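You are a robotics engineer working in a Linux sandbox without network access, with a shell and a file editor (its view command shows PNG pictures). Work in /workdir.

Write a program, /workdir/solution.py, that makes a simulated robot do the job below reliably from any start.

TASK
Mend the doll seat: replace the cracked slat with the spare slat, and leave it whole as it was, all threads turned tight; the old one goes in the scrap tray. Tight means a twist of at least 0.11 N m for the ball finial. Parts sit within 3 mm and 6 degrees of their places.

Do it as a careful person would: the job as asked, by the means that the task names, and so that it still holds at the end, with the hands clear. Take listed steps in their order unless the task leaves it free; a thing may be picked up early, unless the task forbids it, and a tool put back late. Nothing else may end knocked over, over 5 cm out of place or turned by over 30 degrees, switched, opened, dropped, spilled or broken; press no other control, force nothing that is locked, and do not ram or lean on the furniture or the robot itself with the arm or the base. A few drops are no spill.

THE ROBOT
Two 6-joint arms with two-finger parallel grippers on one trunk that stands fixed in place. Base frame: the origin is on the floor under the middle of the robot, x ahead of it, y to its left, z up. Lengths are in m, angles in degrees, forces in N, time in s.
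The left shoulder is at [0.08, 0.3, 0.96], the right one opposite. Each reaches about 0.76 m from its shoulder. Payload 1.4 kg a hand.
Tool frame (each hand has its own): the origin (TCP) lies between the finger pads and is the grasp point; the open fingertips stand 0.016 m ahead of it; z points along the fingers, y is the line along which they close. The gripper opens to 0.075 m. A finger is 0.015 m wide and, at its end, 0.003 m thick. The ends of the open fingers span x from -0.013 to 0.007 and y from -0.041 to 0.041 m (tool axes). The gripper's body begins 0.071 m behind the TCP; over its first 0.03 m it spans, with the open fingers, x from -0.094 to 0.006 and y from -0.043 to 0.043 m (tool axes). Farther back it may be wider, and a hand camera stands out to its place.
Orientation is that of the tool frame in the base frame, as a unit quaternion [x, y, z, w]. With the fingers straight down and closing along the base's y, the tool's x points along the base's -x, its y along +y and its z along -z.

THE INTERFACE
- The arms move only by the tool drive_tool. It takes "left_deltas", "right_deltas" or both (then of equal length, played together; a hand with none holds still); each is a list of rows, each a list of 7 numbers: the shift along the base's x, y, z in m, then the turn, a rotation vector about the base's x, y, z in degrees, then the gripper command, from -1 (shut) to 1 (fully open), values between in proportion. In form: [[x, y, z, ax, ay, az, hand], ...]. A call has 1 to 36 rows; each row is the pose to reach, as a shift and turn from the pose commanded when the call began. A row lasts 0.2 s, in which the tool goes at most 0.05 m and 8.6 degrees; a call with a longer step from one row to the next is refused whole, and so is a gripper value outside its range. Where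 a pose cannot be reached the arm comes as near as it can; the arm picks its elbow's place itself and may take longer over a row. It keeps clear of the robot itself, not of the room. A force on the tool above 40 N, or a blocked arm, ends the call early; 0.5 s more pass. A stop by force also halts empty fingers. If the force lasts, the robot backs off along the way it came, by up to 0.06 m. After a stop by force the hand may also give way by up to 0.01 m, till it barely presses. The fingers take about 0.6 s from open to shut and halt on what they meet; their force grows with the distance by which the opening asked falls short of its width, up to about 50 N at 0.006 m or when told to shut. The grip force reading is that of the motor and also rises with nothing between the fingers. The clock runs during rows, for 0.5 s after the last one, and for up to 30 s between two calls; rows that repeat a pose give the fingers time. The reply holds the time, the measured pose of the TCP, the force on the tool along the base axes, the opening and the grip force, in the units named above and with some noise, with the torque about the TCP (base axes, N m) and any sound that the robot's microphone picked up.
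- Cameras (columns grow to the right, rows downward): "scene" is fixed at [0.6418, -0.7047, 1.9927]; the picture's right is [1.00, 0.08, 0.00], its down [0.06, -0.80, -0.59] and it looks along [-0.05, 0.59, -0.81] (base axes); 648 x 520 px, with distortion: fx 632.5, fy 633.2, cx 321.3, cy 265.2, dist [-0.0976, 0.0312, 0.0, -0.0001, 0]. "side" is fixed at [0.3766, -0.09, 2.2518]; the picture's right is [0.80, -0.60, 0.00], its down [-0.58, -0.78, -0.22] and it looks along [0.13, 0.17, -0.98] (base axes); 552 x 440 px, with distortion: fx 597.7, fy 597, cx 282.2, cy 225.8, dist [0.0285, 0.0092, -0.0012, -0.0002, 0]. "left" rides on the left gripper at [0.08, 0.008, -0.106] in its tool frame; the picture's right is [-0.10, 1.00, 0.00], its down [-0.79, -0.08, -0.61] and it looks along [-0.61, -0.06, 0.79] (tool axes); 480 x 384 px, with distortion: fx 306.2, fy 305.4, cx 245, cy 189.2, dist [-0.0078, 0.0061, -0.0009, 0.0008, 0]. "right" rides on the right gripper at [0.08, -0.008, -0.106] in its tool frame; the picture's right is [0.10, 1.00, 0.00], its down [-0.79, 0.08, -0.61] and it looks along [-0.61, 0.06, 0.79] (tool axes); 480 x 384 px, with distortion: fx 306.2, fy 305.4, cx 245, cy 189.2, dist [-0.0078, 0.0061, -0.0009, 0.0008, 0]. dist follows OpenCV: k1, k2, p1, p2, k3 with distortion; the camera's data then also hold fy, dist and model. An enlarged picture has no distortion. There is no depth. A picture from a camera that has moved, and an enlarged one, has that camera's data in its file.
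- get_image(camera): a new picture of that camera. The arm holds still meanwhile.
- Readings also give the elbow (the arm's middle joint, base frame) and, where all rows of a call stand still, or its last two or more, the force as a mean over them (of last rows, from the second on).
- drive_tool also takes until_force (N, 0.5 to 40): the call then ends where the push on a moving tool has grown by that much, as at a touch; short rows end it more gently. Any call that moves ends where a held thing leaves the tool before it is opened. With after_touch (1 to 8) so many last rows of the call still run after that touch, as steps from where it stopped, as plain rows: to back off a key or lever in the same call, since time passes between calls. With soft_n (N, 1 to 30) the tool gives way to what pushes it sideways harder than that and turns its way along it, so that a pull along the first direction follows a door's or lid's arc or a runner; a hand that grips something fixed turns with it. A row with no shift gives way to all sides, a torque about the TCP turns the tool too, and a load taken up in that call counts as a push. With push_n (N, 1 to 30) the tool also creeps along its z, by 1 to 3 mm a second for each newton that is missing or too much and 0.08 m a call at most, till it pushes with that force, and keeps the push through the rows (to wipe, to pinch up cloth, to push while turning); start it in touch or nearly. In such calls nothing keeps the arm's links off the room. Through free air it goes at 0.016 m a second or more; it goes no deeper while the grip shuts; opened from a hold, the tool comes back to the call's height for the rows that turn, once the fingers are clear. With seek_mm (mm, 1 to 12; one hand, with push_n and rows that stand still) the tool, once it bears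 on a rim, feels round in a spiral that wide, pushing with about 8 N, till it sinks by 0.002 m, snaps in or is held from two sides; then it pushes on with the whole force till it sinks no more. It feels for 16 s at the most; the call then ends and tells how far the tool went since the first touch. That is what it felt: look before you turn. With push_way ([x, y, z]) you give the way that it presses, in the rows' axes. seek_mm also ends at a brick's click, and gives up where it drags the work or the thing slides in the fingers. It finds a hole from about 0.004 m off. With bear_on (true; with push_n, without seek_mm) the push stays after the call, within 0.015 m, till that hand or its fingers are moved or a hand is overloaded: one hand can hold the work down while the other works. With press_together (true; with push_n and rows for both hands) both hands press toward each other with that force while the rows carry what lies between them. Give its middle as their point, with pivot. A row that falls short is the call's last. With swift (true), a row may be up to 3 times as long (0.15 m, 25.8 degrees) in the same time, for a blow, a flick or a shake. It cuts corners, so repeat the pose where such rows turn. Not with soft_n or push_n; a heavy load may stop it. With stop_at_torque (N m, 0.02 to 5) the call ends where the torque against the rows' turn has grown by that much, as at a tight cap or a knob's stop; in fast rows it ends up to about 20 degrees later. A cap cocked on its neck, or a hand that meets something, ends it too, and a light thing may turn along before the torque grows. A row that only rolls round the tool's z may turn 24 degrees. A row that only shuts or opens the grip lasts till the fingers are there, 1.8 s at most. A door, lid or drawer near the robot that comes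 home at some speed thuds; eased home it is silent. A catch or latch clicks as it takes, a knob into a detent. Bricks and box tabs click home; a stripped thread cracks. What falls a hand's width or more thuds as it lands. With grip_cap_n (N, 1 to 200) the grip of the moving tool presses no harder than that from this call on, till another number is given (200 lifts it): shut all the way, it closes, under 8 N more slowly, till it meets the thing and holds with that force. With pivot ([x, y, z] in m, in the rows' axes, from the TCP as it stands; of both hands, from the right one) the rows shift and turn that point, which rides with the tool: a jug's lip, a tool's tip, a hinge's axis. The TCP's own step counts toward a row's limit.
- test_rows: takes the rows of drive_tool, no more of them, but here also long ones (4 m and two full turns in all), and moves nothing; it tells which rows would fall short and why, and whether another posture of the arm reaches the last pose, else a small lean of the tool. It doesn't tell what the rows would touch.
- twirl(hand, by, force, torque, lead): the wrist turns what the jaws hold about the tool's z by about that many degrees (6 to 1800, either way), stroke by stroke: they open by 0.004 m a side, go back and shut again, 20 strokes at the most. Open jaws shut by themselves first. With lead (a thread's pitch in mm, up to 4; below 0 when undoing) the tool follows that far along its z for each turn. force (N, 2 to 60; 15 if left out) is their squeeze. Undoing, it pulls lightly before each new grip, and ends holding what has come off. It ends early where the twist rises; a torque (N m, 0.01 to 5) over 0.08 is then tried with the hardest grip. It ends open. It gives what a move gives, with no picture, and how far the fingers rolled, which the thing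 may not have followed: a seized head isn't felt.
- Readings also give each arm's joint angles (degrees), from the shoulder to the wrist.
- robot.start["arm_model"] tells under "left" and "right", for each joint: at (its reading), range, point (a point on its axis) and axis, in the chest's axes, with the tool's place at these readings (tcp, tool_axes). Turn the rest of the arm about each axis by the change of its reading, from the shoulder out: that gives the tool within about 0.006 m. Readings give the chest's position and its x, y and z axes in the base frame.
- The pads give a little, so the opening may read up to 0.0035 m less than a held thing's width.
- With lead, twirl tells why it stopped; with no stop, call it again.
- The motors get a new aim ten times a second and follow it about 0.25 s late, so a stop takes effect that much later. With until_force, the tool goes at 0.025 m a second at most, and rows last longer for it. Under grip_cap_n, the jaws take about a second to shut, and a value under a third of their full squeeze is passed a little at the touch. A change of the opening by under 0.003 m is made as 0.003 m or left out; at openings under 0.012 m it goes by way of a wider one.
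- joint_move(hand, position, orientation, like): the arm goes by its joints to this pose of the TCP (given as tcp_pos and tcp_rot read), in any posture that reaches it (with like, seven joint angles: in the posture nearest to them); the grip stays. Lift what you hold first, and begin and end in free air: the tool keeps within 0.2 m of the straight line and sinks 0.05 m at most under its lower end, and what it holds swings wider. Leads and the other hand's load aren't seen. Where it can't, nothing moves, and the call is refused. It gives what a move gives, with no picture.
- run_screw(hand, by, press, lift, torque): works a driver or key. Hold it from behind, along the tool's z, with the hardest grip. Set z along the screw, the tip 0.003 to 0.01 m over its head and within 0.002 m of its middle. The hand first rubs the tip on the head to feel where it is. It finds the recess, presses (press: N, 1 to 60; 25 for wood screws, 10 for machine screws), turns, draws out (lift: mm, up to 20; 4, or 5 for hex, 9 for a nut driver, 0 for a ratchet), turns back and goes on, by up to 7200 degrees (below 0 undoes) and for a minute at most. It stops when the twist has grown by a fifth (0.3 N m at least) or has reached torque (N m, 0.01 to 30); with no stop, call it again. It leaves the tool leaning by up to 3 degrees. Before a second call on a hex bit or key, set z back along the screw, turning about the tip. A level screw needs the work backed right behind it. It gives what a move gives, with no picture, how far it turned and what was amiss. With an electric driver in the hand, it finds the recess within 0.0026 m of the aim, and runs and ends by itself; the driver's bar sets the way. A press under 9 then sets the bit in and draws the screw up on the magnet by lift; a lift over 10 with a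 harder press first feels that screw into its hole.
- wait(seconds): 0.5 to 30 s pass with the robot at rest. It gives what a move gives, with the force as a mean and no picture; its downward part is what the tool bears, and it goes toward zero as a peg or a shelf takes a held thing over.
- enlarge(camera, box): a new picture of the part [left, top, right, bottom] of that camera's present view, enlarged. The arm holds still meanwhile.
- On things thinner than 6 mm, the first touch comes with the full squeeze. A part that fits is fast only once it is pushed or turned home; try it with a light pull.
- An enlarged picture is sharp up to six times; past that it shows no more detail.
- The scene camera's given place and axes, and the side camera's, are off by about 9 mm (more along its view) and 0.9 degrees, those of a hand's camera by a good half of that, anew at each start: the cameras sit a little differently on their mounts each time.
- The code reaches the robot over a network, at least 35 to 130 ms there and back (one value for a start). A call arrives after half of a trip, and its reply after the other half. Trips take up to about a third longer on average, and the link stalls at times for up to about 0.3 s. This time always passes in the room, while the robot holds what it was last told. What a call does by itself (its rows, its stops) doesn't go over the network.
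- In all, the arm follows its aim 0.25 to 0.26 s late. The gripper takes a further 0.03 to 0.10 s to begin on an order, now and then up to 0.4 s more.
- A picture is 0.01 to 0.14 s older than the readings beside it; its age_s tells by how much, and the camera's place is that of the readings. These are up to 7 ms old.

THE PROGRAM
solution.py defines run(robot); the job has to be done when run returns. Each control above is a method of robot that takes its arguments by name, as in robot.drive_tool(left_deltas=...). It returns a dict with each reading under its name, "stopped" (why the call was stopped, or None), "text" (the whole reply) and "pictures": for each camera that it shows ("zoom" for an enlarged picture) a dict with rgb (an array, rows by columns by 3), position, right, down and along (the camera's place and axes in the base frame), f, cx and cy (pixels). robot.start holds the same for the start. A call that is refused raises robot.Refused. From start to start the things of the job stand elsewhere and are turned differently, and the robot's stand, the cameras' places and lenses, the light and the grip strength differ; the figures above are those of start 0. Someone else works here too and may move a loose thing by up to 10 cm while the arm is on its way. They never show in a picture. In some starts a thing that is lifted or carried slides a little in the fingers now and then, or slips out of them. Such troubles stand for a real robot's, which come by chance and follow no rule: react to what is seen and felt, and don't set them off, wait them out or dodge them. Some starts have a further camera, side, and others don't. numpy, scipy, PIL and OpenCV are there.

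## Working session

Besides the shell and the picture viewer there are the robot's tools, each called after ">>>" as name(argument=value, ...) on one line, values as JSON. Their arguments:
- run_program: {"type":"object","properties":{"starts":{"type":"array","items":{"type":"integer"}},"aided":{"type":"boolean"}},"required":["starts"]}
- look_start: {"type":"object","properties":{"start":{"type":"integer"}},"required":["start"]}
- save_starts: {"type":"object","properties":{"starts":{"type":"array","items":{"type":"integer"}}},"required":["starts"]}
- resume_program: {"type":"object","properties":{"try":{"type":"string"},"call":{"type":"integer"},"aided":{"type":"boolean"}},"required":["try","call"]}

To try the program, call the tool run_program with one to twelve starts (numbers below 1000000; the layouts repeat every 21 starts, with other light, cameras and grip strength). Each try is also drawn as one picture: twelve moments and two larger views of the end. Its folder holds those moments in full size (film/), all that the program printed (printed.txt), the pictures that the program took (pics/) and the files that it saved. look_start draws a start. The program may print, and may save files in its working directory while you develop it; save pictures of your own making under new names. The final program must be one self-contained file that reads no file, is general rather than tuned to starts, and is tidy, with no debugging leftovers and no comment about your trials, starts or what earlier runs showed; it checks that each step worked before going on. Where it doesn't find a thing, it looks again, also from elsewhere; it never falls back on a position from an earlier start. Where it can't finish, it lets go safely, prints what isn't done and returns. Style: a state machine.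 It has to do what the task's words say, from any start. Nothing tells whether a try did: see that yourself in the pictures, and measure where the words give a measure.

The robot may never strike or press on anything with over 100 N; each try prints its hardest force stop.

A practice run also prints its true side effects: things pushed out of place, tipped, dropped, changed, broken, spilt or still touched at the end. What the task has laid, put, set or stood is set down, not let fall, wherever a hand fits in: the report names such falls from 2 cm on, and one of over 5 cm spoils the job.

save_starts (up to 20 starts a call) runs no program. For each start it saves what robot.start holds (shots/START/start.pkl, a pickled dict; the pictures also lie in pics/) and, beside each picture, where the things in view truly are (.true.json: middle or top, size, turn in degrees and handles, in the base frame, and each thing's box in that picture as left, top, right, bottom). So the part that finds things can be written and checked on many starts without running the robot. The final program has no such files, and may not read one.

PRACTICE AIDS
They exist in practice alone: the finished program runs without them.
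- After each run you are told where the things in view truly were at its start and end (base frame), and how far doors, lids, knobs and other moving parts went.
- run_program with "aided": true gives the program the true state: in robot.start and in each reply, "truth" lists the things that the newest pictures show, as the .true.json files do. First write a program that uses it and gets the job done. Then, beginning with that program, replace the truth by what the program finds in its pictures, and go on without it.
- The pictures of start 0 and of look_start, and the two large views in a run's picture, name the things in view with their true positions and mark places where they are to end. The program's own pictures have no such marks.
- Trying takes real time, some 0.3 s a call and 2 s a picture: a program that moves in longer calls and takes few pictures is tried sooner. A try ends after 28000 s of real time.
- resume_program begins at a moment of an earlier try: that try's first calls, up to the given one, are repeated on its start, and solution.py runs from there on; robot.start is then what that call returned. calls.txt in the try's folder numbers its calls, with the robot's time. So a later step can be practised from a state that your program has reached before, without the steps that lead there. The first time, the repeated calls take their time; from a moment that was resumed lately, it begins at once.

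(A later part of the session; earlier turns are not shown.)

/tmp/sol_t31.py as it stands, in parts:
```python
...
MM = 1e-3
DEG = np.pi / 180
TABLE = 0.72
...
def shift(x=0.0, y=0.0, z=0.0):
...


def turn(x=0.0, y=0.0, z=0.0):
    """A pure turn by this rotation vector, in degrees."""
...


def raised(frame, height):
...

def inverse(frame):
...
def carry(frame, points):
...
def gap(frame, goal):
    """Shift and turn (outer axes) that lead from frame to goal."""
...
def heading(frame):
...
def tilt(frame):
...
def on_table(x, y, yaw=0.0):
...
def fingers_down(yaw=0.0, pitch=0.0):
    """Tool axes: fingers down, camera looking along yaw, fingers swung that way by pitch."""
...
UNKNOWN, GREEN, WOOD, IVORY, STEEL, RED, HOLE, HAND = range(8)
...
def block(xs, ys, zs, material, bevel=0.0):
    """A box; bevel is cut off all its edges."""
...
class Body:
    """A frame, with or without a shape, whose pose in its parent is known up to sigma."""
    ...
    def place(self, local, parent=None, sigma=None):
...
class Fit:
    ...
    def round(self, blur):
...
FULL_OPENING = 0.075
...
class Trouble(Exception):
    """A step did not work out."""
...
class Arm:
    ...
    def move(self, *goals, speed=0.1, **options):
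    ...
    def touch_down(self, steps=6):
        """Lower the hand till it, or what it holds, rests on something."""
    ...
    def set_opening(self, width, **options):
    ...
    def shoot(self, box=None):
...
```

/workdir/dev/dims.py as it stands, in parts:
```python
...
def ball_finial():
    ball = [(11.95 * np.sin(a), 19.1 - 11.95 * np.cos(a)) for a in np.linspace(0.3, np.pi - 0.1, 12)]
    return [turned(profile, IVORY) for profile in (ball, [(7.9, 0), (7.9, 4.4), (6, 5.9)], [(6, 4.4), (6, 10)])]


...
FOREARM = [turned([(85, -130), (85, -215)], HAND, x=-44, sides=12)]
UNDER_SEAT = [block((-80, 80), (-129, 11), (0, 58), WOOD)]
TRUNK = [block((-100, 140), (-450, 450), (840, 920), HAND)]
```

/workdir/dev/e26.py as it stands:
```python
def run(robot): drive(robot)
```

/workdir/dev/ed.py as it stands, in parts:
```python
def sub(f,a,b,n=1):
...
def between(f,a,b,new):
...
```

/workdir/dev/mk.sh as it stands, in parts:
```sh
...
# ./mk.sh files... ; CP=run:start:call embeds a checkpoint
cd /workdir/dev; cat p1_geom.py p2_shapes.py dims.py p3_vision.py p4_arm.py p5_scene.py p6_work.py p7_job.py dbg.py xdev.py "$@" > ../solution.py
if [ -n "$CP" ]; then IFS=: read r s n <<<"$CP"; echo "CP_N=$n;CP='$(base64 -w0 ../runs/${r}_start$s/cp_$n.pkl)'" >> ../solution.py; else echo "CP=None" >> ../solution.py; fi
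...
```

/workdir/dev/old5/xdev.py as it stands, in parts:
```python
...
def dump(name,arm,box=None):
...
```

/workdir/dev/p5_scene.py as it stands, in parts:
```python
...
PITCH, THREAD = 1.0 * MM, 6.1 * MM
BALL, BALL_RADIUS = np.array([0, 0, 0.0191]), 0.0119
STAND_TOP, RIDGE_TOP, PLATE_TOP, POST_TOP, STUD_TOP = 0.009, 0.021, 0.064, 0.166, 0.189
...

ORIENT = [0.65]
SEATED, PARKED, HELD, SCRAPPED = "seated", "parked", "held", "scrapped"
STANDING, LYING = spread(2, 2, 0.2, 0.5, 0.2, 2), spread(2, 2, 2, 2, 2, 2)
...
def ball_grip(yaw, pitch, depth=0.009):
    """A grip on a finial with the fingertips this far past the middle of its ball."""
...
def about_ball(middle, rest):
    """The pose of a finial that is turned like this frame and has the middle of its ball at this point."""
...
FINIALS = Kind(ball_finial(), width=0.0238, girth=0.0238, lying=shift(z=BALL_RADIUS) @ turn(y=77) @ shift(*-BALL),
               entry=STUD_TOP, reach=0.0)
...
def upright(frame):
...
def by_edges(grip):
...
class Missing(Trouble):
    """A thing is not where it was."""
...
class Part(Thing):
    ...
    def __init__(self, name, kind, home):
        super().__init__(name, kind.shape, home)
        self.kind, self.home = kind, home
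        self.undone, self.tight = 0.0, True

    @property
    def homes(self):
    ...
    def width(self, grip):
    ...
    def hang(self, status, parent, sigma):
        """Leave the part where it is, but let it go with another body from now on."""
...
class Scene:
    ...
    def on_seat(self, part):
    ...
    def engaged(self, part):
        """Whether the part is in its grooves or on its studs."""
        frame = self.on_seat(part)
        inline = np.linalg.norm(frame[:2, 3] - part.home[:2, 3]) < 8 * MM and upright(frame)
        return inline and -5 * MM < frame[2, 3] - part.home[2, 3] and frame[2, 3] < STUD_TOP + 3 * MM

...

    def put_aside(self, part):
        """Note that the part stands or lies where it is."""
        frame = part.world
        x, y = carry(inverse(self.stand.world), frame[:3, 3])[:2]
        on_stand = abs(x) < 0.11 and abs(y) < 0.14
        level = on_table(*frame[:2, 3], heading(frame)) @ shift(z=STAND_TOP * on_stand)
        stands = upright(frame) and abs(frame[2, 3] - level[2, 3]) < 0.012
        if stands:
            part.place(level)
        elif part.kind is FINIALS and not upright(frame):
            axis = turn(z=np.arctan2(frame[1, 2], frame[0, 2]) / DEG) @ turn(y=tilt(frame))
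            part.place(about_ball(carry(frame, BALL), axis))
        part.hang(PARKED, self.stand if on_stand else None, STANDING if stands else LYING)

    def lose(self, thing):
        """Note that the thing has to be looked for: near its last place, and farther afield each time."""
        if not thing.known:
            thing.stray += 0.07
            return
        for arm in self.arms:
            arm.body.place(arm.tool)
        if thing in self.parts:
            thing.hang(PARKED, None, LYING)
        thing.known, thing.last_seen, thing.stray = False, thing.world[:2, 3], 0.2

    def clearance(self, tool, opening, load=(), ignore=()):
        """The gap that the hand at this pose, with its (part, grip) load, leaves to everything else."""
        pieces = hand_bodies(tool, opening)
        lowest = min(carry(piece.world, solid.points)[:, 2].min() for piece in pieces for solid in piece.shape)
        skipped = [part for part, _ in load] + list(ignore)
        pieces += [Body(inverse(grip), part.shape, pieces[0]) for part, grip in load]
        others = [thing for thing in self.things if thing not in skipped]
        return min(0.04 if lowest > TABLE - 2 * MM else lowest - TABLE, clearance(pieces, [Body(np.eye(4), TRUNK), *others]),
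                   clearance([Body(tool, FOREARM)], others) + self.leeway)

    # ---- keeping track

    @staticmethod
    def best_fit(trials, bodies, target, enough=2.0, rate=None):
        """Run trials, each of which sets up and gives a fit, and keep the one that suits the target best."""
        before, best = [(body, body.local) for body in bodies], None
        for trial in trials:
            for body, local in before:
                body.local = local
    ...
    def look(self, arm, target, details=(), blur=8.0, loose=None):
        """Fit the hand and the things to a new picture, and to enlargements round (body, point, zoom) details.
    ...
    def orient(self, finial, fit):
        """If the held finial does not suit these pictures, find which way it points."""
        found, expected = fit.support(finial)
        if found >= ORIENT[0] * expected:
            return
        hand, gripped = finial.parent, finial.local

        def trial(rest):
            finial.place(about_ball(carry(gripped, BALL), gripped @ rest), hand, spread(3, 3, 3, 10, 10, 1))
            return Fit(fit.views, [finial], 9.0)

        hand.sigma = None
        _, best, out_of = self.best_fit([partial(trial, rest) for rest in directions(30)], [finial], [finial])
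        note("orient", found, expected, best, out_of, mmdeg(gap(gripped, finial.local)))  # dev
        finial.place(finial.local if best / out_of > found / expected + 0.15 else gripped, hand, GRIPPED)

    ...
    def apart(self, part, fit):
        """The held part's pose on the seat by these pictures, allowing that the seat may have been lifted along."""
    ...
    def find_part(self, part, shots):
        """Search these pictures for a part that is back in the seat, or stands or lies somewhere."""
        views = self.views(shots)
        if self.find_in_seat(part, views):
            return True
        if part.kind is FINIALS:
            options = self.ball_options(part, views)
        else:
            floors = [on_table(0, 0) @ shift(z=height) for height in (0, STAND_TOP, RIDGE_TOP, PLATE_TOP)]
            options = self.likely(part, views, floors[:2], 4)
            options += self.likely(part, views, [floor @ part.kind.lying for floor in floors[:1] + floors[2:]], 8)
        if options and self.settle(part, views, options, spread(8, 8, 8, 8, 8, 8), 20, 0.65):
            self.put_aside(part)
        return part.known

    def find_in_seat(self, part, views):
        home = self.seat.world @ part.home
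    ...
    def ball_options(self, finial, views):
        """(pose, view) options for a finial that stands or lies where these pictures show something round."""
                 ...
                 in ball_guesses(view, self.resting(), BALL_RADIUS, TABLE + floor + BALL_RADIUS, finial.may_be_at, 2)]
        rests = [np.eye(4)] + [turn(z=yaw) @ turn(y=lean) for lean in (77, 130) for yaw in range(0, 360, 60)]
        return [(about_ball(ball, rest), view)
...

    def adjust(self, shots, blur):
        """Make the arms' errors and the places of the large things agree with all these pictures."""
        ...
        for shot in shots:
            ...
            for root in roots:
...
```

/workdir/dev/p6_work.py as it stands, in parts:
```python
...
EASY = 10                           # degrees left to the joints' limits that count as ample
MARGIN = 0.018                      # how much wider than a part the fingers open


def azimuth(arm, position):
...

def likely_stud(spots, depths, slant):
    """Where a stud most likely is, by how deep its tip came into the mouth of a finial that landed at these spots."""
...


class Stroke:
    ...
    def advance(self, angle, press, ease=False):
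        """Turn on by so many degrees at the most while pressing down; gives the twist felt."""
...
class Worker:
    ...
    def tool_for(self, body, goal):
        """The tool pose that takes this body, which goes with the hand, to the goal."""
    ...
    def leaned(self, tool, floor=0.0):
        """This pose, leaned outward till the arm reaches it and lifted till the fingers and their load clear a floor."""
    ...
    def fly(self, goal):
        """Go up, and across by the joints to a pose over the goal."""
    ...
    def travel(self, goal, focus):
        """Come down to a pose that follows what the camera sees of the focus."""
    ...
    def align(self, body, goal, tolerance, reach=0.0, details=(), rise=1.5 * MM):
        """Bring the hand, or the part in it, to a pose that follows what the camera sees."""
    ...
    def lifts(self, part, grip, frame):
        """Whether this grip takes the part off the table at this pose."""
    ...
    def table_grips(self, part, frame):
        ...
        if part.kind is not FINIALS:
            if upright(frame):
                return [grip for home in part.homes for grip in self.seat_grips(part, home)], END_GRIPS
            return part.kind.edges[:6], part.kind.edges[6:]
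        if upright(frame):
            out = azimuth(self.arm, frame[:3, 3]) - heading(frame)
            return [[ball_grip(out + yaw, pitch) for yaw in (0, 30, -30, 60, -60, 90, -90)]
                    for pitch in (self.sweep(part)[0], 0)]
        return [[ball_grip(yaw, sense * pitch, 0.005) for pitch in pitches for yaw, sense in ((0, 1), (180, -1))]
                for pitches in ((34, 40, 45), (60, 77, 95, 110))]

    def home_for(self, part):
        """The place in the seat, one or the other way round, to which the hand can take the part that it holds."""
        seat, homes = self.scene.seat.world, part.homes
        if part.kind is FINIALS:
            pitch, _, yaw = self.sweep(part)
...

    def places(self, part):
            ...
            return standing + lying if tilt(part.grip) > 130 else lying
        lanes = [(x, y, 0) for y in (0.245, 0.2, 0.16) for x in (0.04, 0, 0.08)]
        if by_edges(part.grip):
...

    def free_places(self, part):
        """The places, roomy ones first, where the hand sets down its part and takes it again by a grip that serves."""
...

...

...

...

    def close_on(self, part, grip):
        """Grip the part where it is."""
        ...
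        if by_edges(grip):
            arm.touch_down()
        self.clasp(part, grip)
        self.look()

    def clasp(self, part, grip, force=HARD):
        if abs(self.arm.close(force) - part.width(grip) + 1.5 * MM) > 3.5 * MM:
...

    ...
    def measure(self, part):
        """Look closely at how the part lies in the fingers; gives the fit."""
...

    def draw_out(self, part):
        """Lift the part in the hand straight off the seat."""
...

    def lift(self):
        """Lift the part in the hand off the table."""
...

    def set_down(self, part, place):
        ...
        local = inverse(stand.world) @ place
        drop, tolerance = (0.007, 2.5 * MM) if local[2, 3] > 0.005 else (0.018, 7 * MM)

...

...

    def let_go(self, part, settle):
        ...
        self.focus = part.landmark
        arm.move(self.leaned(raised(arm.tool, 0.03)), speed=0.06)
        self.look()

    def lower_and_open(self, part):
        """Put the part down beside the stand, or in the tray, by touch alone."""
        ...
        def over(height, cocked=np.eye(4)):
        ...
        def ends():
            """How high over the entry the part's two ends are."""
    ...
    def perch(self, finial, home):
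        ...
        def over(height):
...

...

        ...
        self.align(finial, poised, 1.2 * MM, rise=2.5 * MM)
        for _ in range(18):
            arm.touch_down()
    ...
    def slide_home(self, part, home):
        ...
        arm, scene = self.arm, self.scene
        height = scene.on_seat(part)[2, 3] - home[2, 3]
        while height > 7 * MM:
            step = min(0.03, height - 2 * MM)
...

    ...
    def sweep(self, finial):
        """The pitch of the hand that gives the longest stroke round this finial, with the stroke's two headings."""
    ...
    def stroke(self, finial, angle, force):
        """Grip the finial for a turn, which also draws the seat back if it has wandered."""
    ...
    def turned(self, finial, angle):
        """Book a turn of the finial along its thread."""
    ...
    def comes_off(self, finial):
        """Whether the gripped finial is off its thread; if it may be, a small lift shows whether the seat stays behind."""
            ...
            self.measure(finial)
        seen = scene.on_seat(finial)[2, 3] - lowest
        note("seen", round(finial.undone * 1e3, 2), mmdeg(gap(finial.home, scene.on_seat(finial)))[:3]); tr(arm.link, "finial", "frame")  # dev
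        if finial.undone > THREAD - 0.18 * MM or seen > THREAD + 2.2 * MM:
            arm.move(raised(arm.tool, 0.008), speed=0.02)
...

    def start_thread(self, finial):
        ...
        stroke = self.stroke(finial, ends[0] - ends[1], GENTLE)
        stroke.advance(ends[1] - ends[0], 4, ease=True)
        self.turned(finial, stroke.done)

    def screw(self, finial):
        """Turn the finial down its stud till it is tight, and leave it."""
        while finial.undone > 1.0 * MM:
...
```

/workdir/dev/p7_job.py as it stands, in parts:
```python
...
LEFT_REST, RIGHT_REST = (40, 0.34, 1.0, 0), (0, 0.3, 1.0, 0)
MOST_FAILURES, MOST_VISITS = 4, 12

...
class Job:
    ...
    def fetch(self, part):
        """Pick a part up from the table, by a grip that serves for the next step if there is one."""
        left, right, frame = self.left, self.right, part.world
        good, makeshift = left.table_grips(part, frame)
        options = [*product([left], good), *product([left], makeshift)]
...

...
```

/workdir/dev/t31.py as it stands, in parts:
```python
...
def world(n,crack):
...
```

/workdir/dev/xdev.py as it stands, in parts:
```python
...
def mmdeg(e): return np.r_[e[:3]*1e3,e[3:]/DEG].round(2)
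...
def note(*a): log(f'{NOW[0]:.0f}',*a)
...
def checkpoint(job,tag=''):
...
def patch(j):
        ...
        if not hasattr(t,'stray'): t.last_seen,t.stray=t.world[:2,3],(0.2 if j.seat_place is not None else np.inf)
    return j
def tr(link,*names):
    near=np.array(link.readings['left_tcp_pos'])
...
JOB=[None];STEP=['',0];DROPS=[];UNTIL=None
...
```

View /workdir/v/a.png

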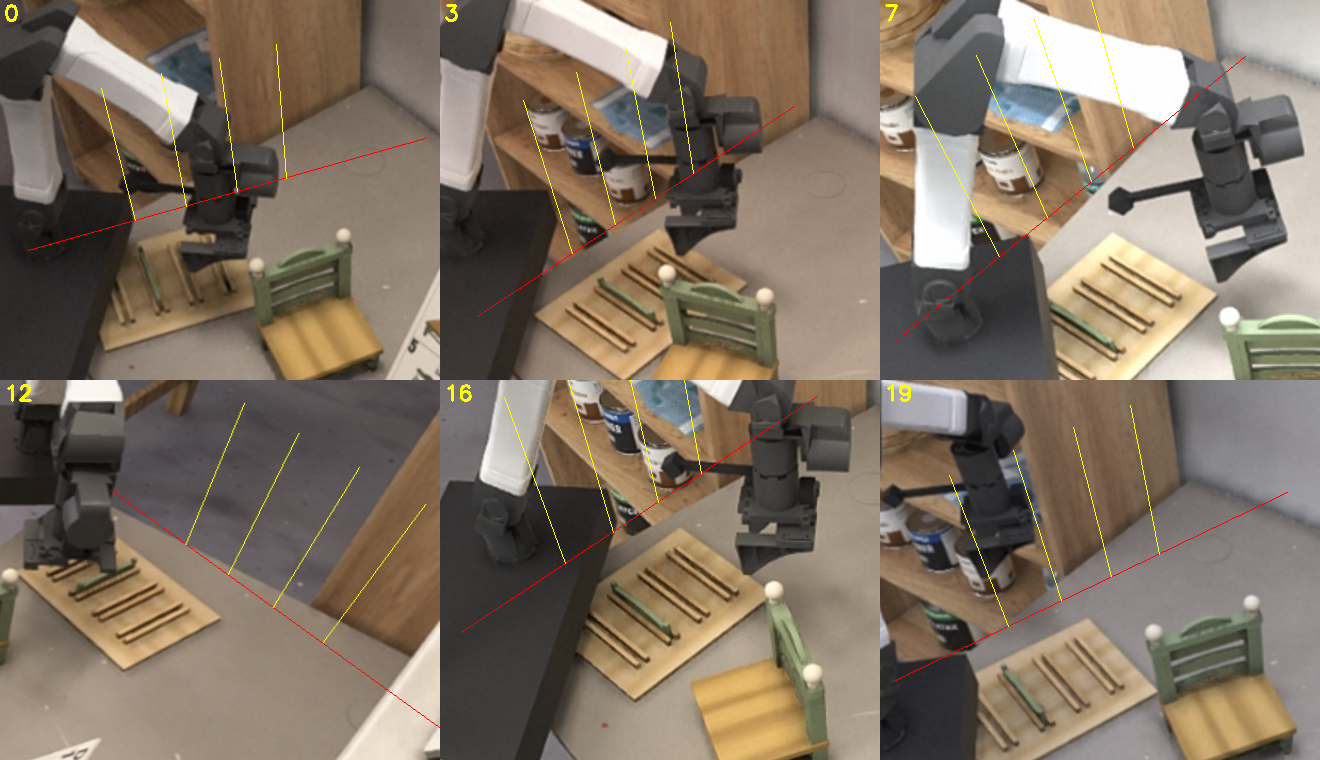

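```bash
cd /workdir/dev; rm -rf bak11; mkdir bak11; cp p*.py dims.py xdev.py bak11/; cat ed.py; cat > ch3.py <<'E'
from ed import sub,between
sub('dims.py','TRUNK = [block((-100, 140), (-450, 450), (840, 920), HAND)]','''TRUNK = [block((-100, 140), (-450, 450), (840, 920), HAND)]
OFF_TABLE = [block((-300, -170), (170, 600), (0, 500), UNKNOWN)]     # past the table's end, seen from the slat stand
''')
sub('dims.py','''    return [turned(profile, IVORY) for profile in (ball, [(7.9, 0), (7.9, 4.4), (6, 5.9)], [(6, 4.4), (6, 10)])]''',
'''    profiles = ball, [(7.9, 0), (7.9, 4.4), (6, 5.9)], [(6, 4.4), (6, 10)]
    return [turned(profile, IVORY) for profile in profiles] + [turned([(3.3, -0.03), (3.3, 0.1)], HOLE, sides=12)]''')
f='p5_scene.py'
sub(f,'ORIENT = [0.65]\n','')
sub(f,'ORIENT[0]','0.65')
sub(f,'''        self.undone, self.tight = 0.0, True
''','''        self.undone, self.tight = 0.0, True
        self.unsure = False     # whether it takes a close look to tell how it lies
''')
sub(f,'< 8 * MM and upright(frame)','< 0.02 and upright(frame)')
between(f,'    def put_aside(self, part):','    def lose(self, thing):','''    def on_stand(self, frame):
        x, y = carry(inverse(self.stand.world), frame[:3, 3])[:2]
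        return abs(x) < 0.11 and abs(y) < 0.14

    def put_aside(self, part):
        """Note that the part stands or lies where it is."""
        frame, on_stand = part.world, self.on_stand(part.world)
        level = on_table(*frame[:2, 3], heading(frame)) @ shift(z=STAND_TOP * on_stand)
        stands = upright(frame) and abs(frame[2, 3] - level[2, 3]) < 0.012
        if stands:
            part.place(level)
        part.hang(PARKED, self.stand if on_stand else None, STANDING if stands else LYING)
        part.unsure = part.kind is FINIALS and not stands

''')
between(f,'        others = [thing for thing in self.things if thing not in skipped]','    # ---- keeping track','''        others = [thing for thing in self.things if thing not in skipped] + [Body(self.stand.world, OFF_TABLE)]
        return min(0.04 if lowest > TABLE - 2 * MM else lowest - TABLE,
                   clearance(pieces, [Body(np.eye(4), TRUNK), *others]),
                   clearance([Body(tool, FOREARM)], others) + self.leeway)

''')
sub(f,'''            self.put_aside(part)
        return part.known
''','''            self.put_aside(part)
            part.unsure = part.kind is FINIALS
        return part.known
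''')
between(f,'        rests = [np.eye(4)] + [turn(z=yaw)','    def adjust(self, shots, blur):','''        distinct = []
        for score, ball, view in sorted(balls, key=lambda ball: -ball[0]):
            if score > 0 and all(np.linalg.norm(ball - other) > 0.025 for other, _ in distinct):
                distinct.append((ball, view))
        rests = [np.eye(4), turn(y=180)]
        rests += [turn(z=yaw) @ turn(y=lean) for lean, step in ((77, 45), (130, 90)) for yaw in range(0, 360, step)]
        return [(about_ball(ball, rest), view) for ball, view in distinct[:3] for rest in rests]

''')
f='p6_work.py'
between(f,'        if upright(frame):\n            out = azimuth','    def home_for(self, part):','''        out = azimuth(self.arm, frame[:3, 3])
        if upright(frame):
            return [[ball_grip(out - heading(frame) + yaw, pitch) for pitch in pitches for yaw in FANNED]
                    for pitches in ([self.sweep(part)[0]], [0, 20, 34, 44])]
        foot = out if tilt(frame) > 150 else foot_heading(frame)
        level = inverse(frame) @ about_ball(carry(frame, BALL), np.eye(4))
        return [[level @ ball_grip(foot + yaw, pitch, 0.005) for pitch in pitches for yaw in yaws] for yaws, pitches
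                in (((0, 20, -20, 40, -40), (44, 36, 20, 0)), ((180, 160, -160, 140, -140), (0, 20, 36, 44)))]

''')
between(f,'        if part.kind is FINIALS:\n            rims =','        lanes = [(x, y, 0) for y in (0.245','''        if part.kind is FINIALS:
            return self.finial_places(part.grip)
''')
sub(f,'''    def free_places(self, part):''','''    def finial_places(self, grip):
        """Where a finial stands up if this grip allows it; then where it lies flattest with its foot to the far side."""
        rims = [(x, y, STAND_TOP) for x in (0.093, -0.093) for y in (0.09, 0.025, -0.09)]
        spots = [(x, y, 0) for y in (0.19, 0.23, 0.27, 0.31) for x in (0.11, 0.04, -0.03, 0.18)]
        rims, spots = ([shift(*spot) @ turn(z=azimuth(self.arm, spot)) for spot in carry(self.scene.stand.world, group)]
                       for group in (rims, spots))
        standing = [spot @ turn(z=yaw + 180 - heading(grip)) for yaw in FANNED for spot in rims + spots]
        rests = [fingers_down(yaw, pitch) @ inverse(grip) for pitch in (-20, -10, 0, 10, 20, 30, 42) for yaw in FANNED]
        rests = sorted((rest for rest in rests if tilt(rest) > 72),
                       key=lambda rest: max(tilt(rest), 85) + abs(foot_heading(rest)) / 3)
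        lying = [spot @ about_ball([0, 0, BALL_RADIUS], rest) for rest in rests[:12] for spot in spots[:12]]
        return standing * bool(tilt(grip) > 130) + lying

    def free_places(self, part):''')
sub(f,'''MARGIN = 0.018                      # how much wider than a part the fingers open
''','''MARGIN = 0.018                      # how much wider than a part the fingers open
FANNED = 0, 30, -30, 60, -60, 90, -90   # the camera's headings, from straight away from the shoulder
''')
sub(f,'''def likely_stud(''','''def foot_heading(frame):
    """The way in which the foot of a finial points that has fallen over."""
    return np.arctan2(-frame[1, 2], -frame[0, 2]) / DEG


def likely_stud(''')
between(f,'    def close_on(self, part, grip):','    def clasp(self','''    def examine(self, finial):
        """Look at a finial from close by and from several sides to see where it has come to rest, and how."""
        arm, scene, shots = self.arm, self.scene, []
        frame = about_ball(carry(finial.world, BALL), turn(z=azimuth(arm, finial.world[:3, 3])))
        arm.set_opening(FULL_OPENING)
        for yaw in (-45, 45, 0):
            hovers = (ball_grip(yaw, pitch, -distance) for distance in (0.04, 0.09, 0.2) for pitch in (0, 15, 30, 44))
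            hover = next((hover for hover in hovers if self.lifts(finial, hover, frame)), None)
            if hover is not None:
                self.fly(frame @ hover)
                arm.move(frame @ hover, speed=0.12)
                shots.append(arm.shoot())
        if not shots:
            raise Trouble(f"the {finial.name} is out of reach")
        scene.lose(finial)
        dumpviews(arm, shots)  # dev
        if not scene.find_part(finial, shots):
            raise Missing(finial)
        tr(arm.link, "finial")  # dev
        finial.unsure = False

    def close_on(self, part, grip):
        """Grip the part where it is."""
        arm, attitude = self.arm, part.world
        rolls = part.kind is FINIALS and not upright(attitude)

        def goal():
            return (about_ball(carry(part.world, BALL), attitude) if rolls else part.world) @ grip

        arm.set_opening(part.width(grip) + MARGIN)
        self.travel(lambda: raised(goal(), 0.03), part.landmark)
        self.align(arm.body, lambda: self.leaned(raised(goal(), 0.025)), 3 * MM, rise=8 * MM)
        arm.move(goal(), speed=0.05)
        self.look()
        if rolls:
            self.align(arm.body, goal, 2.0 * MM, rise=2.5 * MM)
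        else:
            self.align(arm.body, goal, 1.0 * MM, 0.03)
        if by_edges(grip) and not rolls:
            arm.touch_down()
        self.clasp(part, grip)
        self.look()

''')
between(f,'    def draw_out(self, part):','    def lift(self):','''    def glide(self, part, home, height, rocking):
        """Move an engaged part straight up or down to this height on the seat; rocking works it past a pinch."""
        now = self.scene.on_seat(part)[2, 3]
        heights = np.linspace(now, height, int(abs(height - now) / 0.003) * rocking + 2)[1:]
        leans = [turn(*carry(turn(z=90 * count), [1.8, 0, 0])) for count in range(len(heights) - 1)] + [np.eye(4)]
        goals = [self.scene.seat.world @ raised(home, height - home[2, 3]) @ lean for height, lean in zip(heights, leans)]
        self.arm.move(*[self.tool_for(part, goal) for goal in goals], speed=0.007 if rocking else 0.03)

    def draw_out(self, part):
        """Lift the part in the hand straight off the seat; if the seat comes along, go back and rock the part."""
        scene, arm, jams = self.scene, self.arm, 0
        home = max(part.homes, key=lambda frame: frame[:3, 0] @ scene.on_seat(part)[:3, 0])
        if part.kind is FINIALS:
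            home = part.home @ turn(z=heading(scene.on_seat(part)))
        while (height := scene.on_seat(part)[2, 3]) < STUD_TOP + 3 * MM:
            step = min(0.025 if jams else 0.035, STUD_TOP + 10 * MM - height)
            before = arm.tool, arm.error, arm.offset, scene.seat.local
            self.glide(part, home, height + step, jams > 0)
            try:
                rise = scene.apart(part, self.look(blur=12.0))[2, 3] - height
            except Missing:
                rise = 0.0
            note("out", round(rise * 1e3, 1), mmdeg(gap(home, scene.on_seat(part)))); tr(arm.link, part.name[-4:], "frame")  # dev
            if rise < 0.75 * step - 4 * MM:
                tool, arm.error, arm.offset, scene.seat.local = before
                arm.move(tool, speed=0.03)
                self.look(blur=12.0)
                self.measure(part)
                jams += 1
                if jams > 3:
                    raise Trouble(f"the {part.name} does not come out")

''')
sub(f,'''(0.007, 2.5 * MM) if local[2, 3] > 0.005 else''','''(0.007, 2.5 * MM) if self.scene.on_stand(place) else''')
sub(f,'''        arm.move(self.leaned(raised(arm.tool, 0.03)), speed=0.06)
        self.look()
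''','''        arm.move(self.leaned(raised(arm.tool, 0.03)), speed=0.06)
        if not part.unsure:
            self.look()
''')
sub(f,'for _ in range(18):','for _ in range(7):')
between(f,'        height = scene.on_seat(part)[2, 3] - home[2, 3]\n        while height > 7','        arm.touch_down()\n        self.look()\n        note("home"','''        stalls = 0
        while (height := scene.on_seat(part)[2, 3]) > home[2, 3] + 7 * MM:
            step = min(0.03, height - home[2, 3] - 2 * MM)
            self.glide(part, home, height - step, stalls > 0)
            self.look(blur=10.0)
            note("home", mmdeg(gap(home, scene.on_seat(part)))); tr(arm.link, part.name[-4:], "frame")  # dev
            if height - scene.on_seat(part)[2, 3] < step / 4:
                stalls += 1
                if stalls > 2:
                    raise Trouble(f"the {part.name} sticks on its way down")
                arm.move(raised(arm.tool, 0.005), speed=0.02)
                self.measure(part)
''')
sub(f,'''        seen = scene.on_seat(finial)[2, 3] - lowest
        note("seen", round(finial.undone * 1e3, 2), mmdeg(gap(finial.home, scene.on_seat(finial)))[:3]);''','''        seen = scene.on_seat(finial)[2, 3] - lowest
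        aside = (finial.world[:3, 3] - carry(scene.seat.world, finial.home[:3, 3])) @ (arm.tool @ arm.mount)[:3, 0]
        note("seen", round(finial.undone * 1e3, 2), mmdeg(gap(finial.home, scene.on_seat(finial)))[:3], round(aside * 1e3, 1));''')
sub(f,'or seen > THREAD + 2.2 * MM:','or seen > THREAD + 2.2 * MM or abs(aside) > 1.6 * MM:')
sub(f,'''        stroke.advance(ends[1] - ends[0], 4, ease=True)
        self.turned(finial, stroke.done)
''','''        stroke.advance(ends[1] - ends[0], 4, ease=True)
        self.turned(finial, stroke.done)
        if self.comes_off(finial):
            raise Trouble(f"the {finial.name} has not caught on its thread")
''')
f='p7_job.py'
sub(f,'''        left, right, frame = self.left, self.right, part.world
''','''        if part.unsure:
            self.left.examine(part)
        left, right, frame = self.left, self.right, part.world
''')
sub(f,'MOST_FAILURES, MOST_VISITS = 4, 12','MOST_FAILURES, MOST_VISITS = 5, 12')
f='xdev.py'
sub(f,'''    return j
def tr(''','''    for p in s.parts:
        p.__dict__.setdefault('unsure',False);p.shape=p.kind.shape
    return j
def dumpviews(arm,shots):
    checkpoint(JOB[0],'views');pickle.dump(([(s.arm.side,s.angles,s.opening,dict(s.picture)) for s in shots],arm.link.robot.truth),open(f'views_{arm.link.robot.n}.pkl','wb'))
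def tr(''')
E
python3 ch3.py && ./mk.sh e26.py && echo built; cat t48.py
```

```text
def sub(f,a,b,n=1):
    s=open(f).read(); assert s.count(a)==n,(f,a,s.count(a)); open(f,'w').write(s.replace(a,b))
def between(f,a,b,new):
    s=open(f).read(); assert s.count(a)==1,(f,a,s.count(a)); i=s.index(a); k=s.index(b,i+1) if b else len(s); open(f,'w').write(s[:i]+new+s[k:])
built
exec(open('t36.py').read().split("if __name__")[0])
import time
for r,s,n,c in (('053',3,1137,1084),('053',11,1215,1162),('053',10,1367,1314),('053',10,1437,1314),('053',3,994,941),('053',8,557,504)):
    S,T=pickle.load(open(f'/workdir/runs/{r}_start{s}/shots_{n}.pkl','rb'));j=cp(r,s,c);j.link.call=None
    arms={a.side:a for a in j.scene.arms};shots=[Shot(arms[k],a,o,p) for k,a,o,p in S]
    for p in j.scene.lost: p.known=True;j.scene.lose(p)
    t=time.time();print(r,s,n,[(p.name,(p.last_seen*1e3).round()) for p in j.scene.lost])
    try: replay(j,shots)
    except Trouble as e: print(e)
    print('    truth',[(t['name'],t['centre'],t['yaw'],t['tilt']) for t in T if ('finial' in t['name'] or 'tray' in t['name']) and t['centre'][2]<.8],round(time.time()-t))
```

```bash
cd /workdir/dev; ls; wc -l p*.py dims.py xdev.py dbg.py e26.py; cat mk.sh; cat t31.py
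```

```text
bak10
bak11
base.py
ch1.py
ch2.py
ch3.py
col.npy
dbg.py
dimfit.py
dims.py
ds.py
e1.py
e10.py
e11.py
e12.py
e2.py
e20.py
e21.py
e22.py
e23.py
e24.py
e25.py
e26.py
e27.py
e28.py
e29.py
e3.py
e30.py
e31.py
e32.py
e33.py
e4.py
e5.py
e6.py
e7.py
e8.py
e9.py
ed.py
fake.py
fm.py
fm2.py
kin.py
mk.sh
mont.py
mounts.pkl
old5
old_p3.py
old_p4.py
old_p6.py
old_p6b.py
ortho.py
p1_geom.py
p2_shapes.py
p3_vision.py
p4_arm.py
p5_scene.py
p6_work.py
p7_job.py
plot.py
reach.py
ref.pkl
t1.py
t10.py
t11.py
t12.py
t13.py
t14.py
t15.py
t16.py
t17.py
t18.py
t19.py
t2.py
t20.py
t21.py
t22.py
t23.py
t24.py
t25.py
t26.py
t27.py
t28.py
t3.py
t30.py
t31.py
t32.py
t33.py
t34.py
t35.py
t36.py
t37.py
t38.py
t39.py
t4.py
t40.py
t41.py
t42.py
t43.py
t44.py
t45.py
t46.py
t47.py
t48.py
t49.py
t5.py
t50.py
t51.py
t52.py
t53.py
t6.py
t7.py
t8.py
t9.py
tips.py
vt.py
x1.py
x2.py
xarm.py
xdev.py
xlib.py
    94 p1_geom.py
    75 p2_shapes.py
   350 p3_vision.py
   400 p4_arm.py
   485 p5_scene.py
   755 p6_work.py
   319 p7_job.py
    15 plot.py
    62 dims.py
    99 xdev.py
    14 dbg.py
     1 e26.py
  2669 total
#!/bin/bash
# ./mk.sh files... ; CP=run:start:call embeds a checkpoint
cd /workdir/dev; cat p1_geom.py p2_shapes.py dims.py p3_vision.py p4_arm.py p5_scene.py p6_work.py p7_job.py dbg.py xdev.py "$@" > ../solution.py
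if [ -n "$CP" ]; then IFS=: read r s n <<<"$CP"; echo "CP_N=$n;CP='$(base64 -w0 ../runs/${r}_start$s/cp_$n.pkl)'" >> ../solution.py; else echo "CP=None" >> ../solution.py; fi
python3 -m py_compile ../solution.py
import sys,pickle,time
exec(open('/tmp/sol_t31.py').read())
def note(*a): pass
def log(*a): pass
from ortho import things,get
class Fake:
    class Refused(Exception): pass
    def __init__(s,n): s.start=pickle.load(open(f'/workdir/shots/{n}/start.pkl','rb'))
def permits(arm,tools):
    sg=1 if arm.side=='left' else -1
    return all(arm.room(t)>2 and np.hypot(t[0,3]-.06,t[1,3]-.3*sg)>(.157 if sg*azimuth(arm,t[:3,3])<35 else .225) for t in tools)
Arm.permits=permits
def take(w,part,grip): w.arm.body.place(part.world@grip);w.hold(part)
def set_down(w,part,place): w.aloft(place@part.grip);part.place(place);w.scene.put_aside(part)
def fly(w,goal): w.aloft(goal);w.arm.body.place(goal)
def home(w,part,h=None): w.scene.put_home(part);part.tight=True
def unscrew(w,f): p,a,b=w.sweep(f);assert b-a>=30;take(w,f,ball_grip(b-heading(f.world),p))
def slide(w,place): w.scene.seat.place(place)
def tray(w,s): s.hang(SCRAPPED,None,None)
nop=lambda *a,**k:None
for k,f in dict(take=take,take_over=take,set_down=set_down,fly=fly,slide_home=home,start_thread=home,unscrew=unscrew,slide_seat=slide,lay_in_tray=tray,lift=nop,measure=nop,withdraw=nop,rest=nop,enter=nop,perch=nop,draw_out=nop,face_seat=nop).items(): setattr(Worker,k,f)
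def inspect(j): j.inspected=True
Job.inspect=inspect
def world(n,crack):
    j=Job(Fake(n));sc=j.scene;T=things(n)
    for b,k in((sc.seat,'top rail'),(sc.stand,'slat stand'),(sc.tray,'scrap')):
        t=get(T,k);b.place(on_table(*t.get('centre',t.get('top'))[:2],t['yaw']),None,b.sigma);b.known=True
    sc.spare.place(sc.stand.world@shift(0,-.03,.009));sc.spare.known=True;j.seat_place=sc.seat.world
    sc.finials.sort(key=lambda part: np.linalg.norm(part.world[:3, 3] - j.left.arm.chain.points[0]))
    j.cracked=sc.slats[crack];sc.spare.home=j.cracked.home;return j
def short(st): return st[0].__name__[:4]+''.join(':'+''.join(w[0] for w in a.name.split()) for a in st[1:])
def play(n,crack,rng=None,verbose=False):
    j=world(n,crack);sc=j.scene;seq=[];when=rng.integers(0,12) if rng else -1;k=0;what=None
    while (st:=j.next_step()) and len(seq)<70:
        if j.left.load:
            if k==when:
                p=j.left.load
                for _ in range(99):
                    c=sc.seat.world[:2,3]*(u:=rng.random())+(1-u)*carry(sc.stand.world,[0,.2,0])[:2]+rng.normal(0,.06,2)
                    F=on_table(*c,rng.uniform(0,360))@p.kind.lying
                    if clearance([Body(F,p.shape)],[t for t in sc.things if t is not p])>.003 and clearance([Body(F,p.shape)],[Body(sc.seat.world,[block((-82,82),(-131,13),(0,60),WOOD)])])>0: break
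                p.place(F);sc.put_aside(p);seq=['DROP'];what=p.name,c.round(2),round(np.hypot(c[0]-.06,c[1]-.3),2),round(1e3*clearance([p],[t for t in sc.things if t is not p],.1));k+=1;continue
            k+=1
        seq.append(short(st))
        try: st[0](*st[1:])
        except Trouble as e: return False,what,seq,e
    return st is None,what,seq,None
if __name__=='__main__':
  if sys.argv[1]=='plain':
    for n in range(21):
        t=time.time();ok,_,seq,e=play(n,0);print(n,ok,len(seq),e,round(time.time()-t),seq[-3:] if not ok else '',flush=True)
  else:
    for i in range(int(sys.argv[1]),int(sys.argv[2])):
        rng=np.random.default_rng(i);ok,what,seq,e=play(i%21,0,rng);print(i,ok,what,' '.join(seq[1:7]),e or '',flush=True)
```

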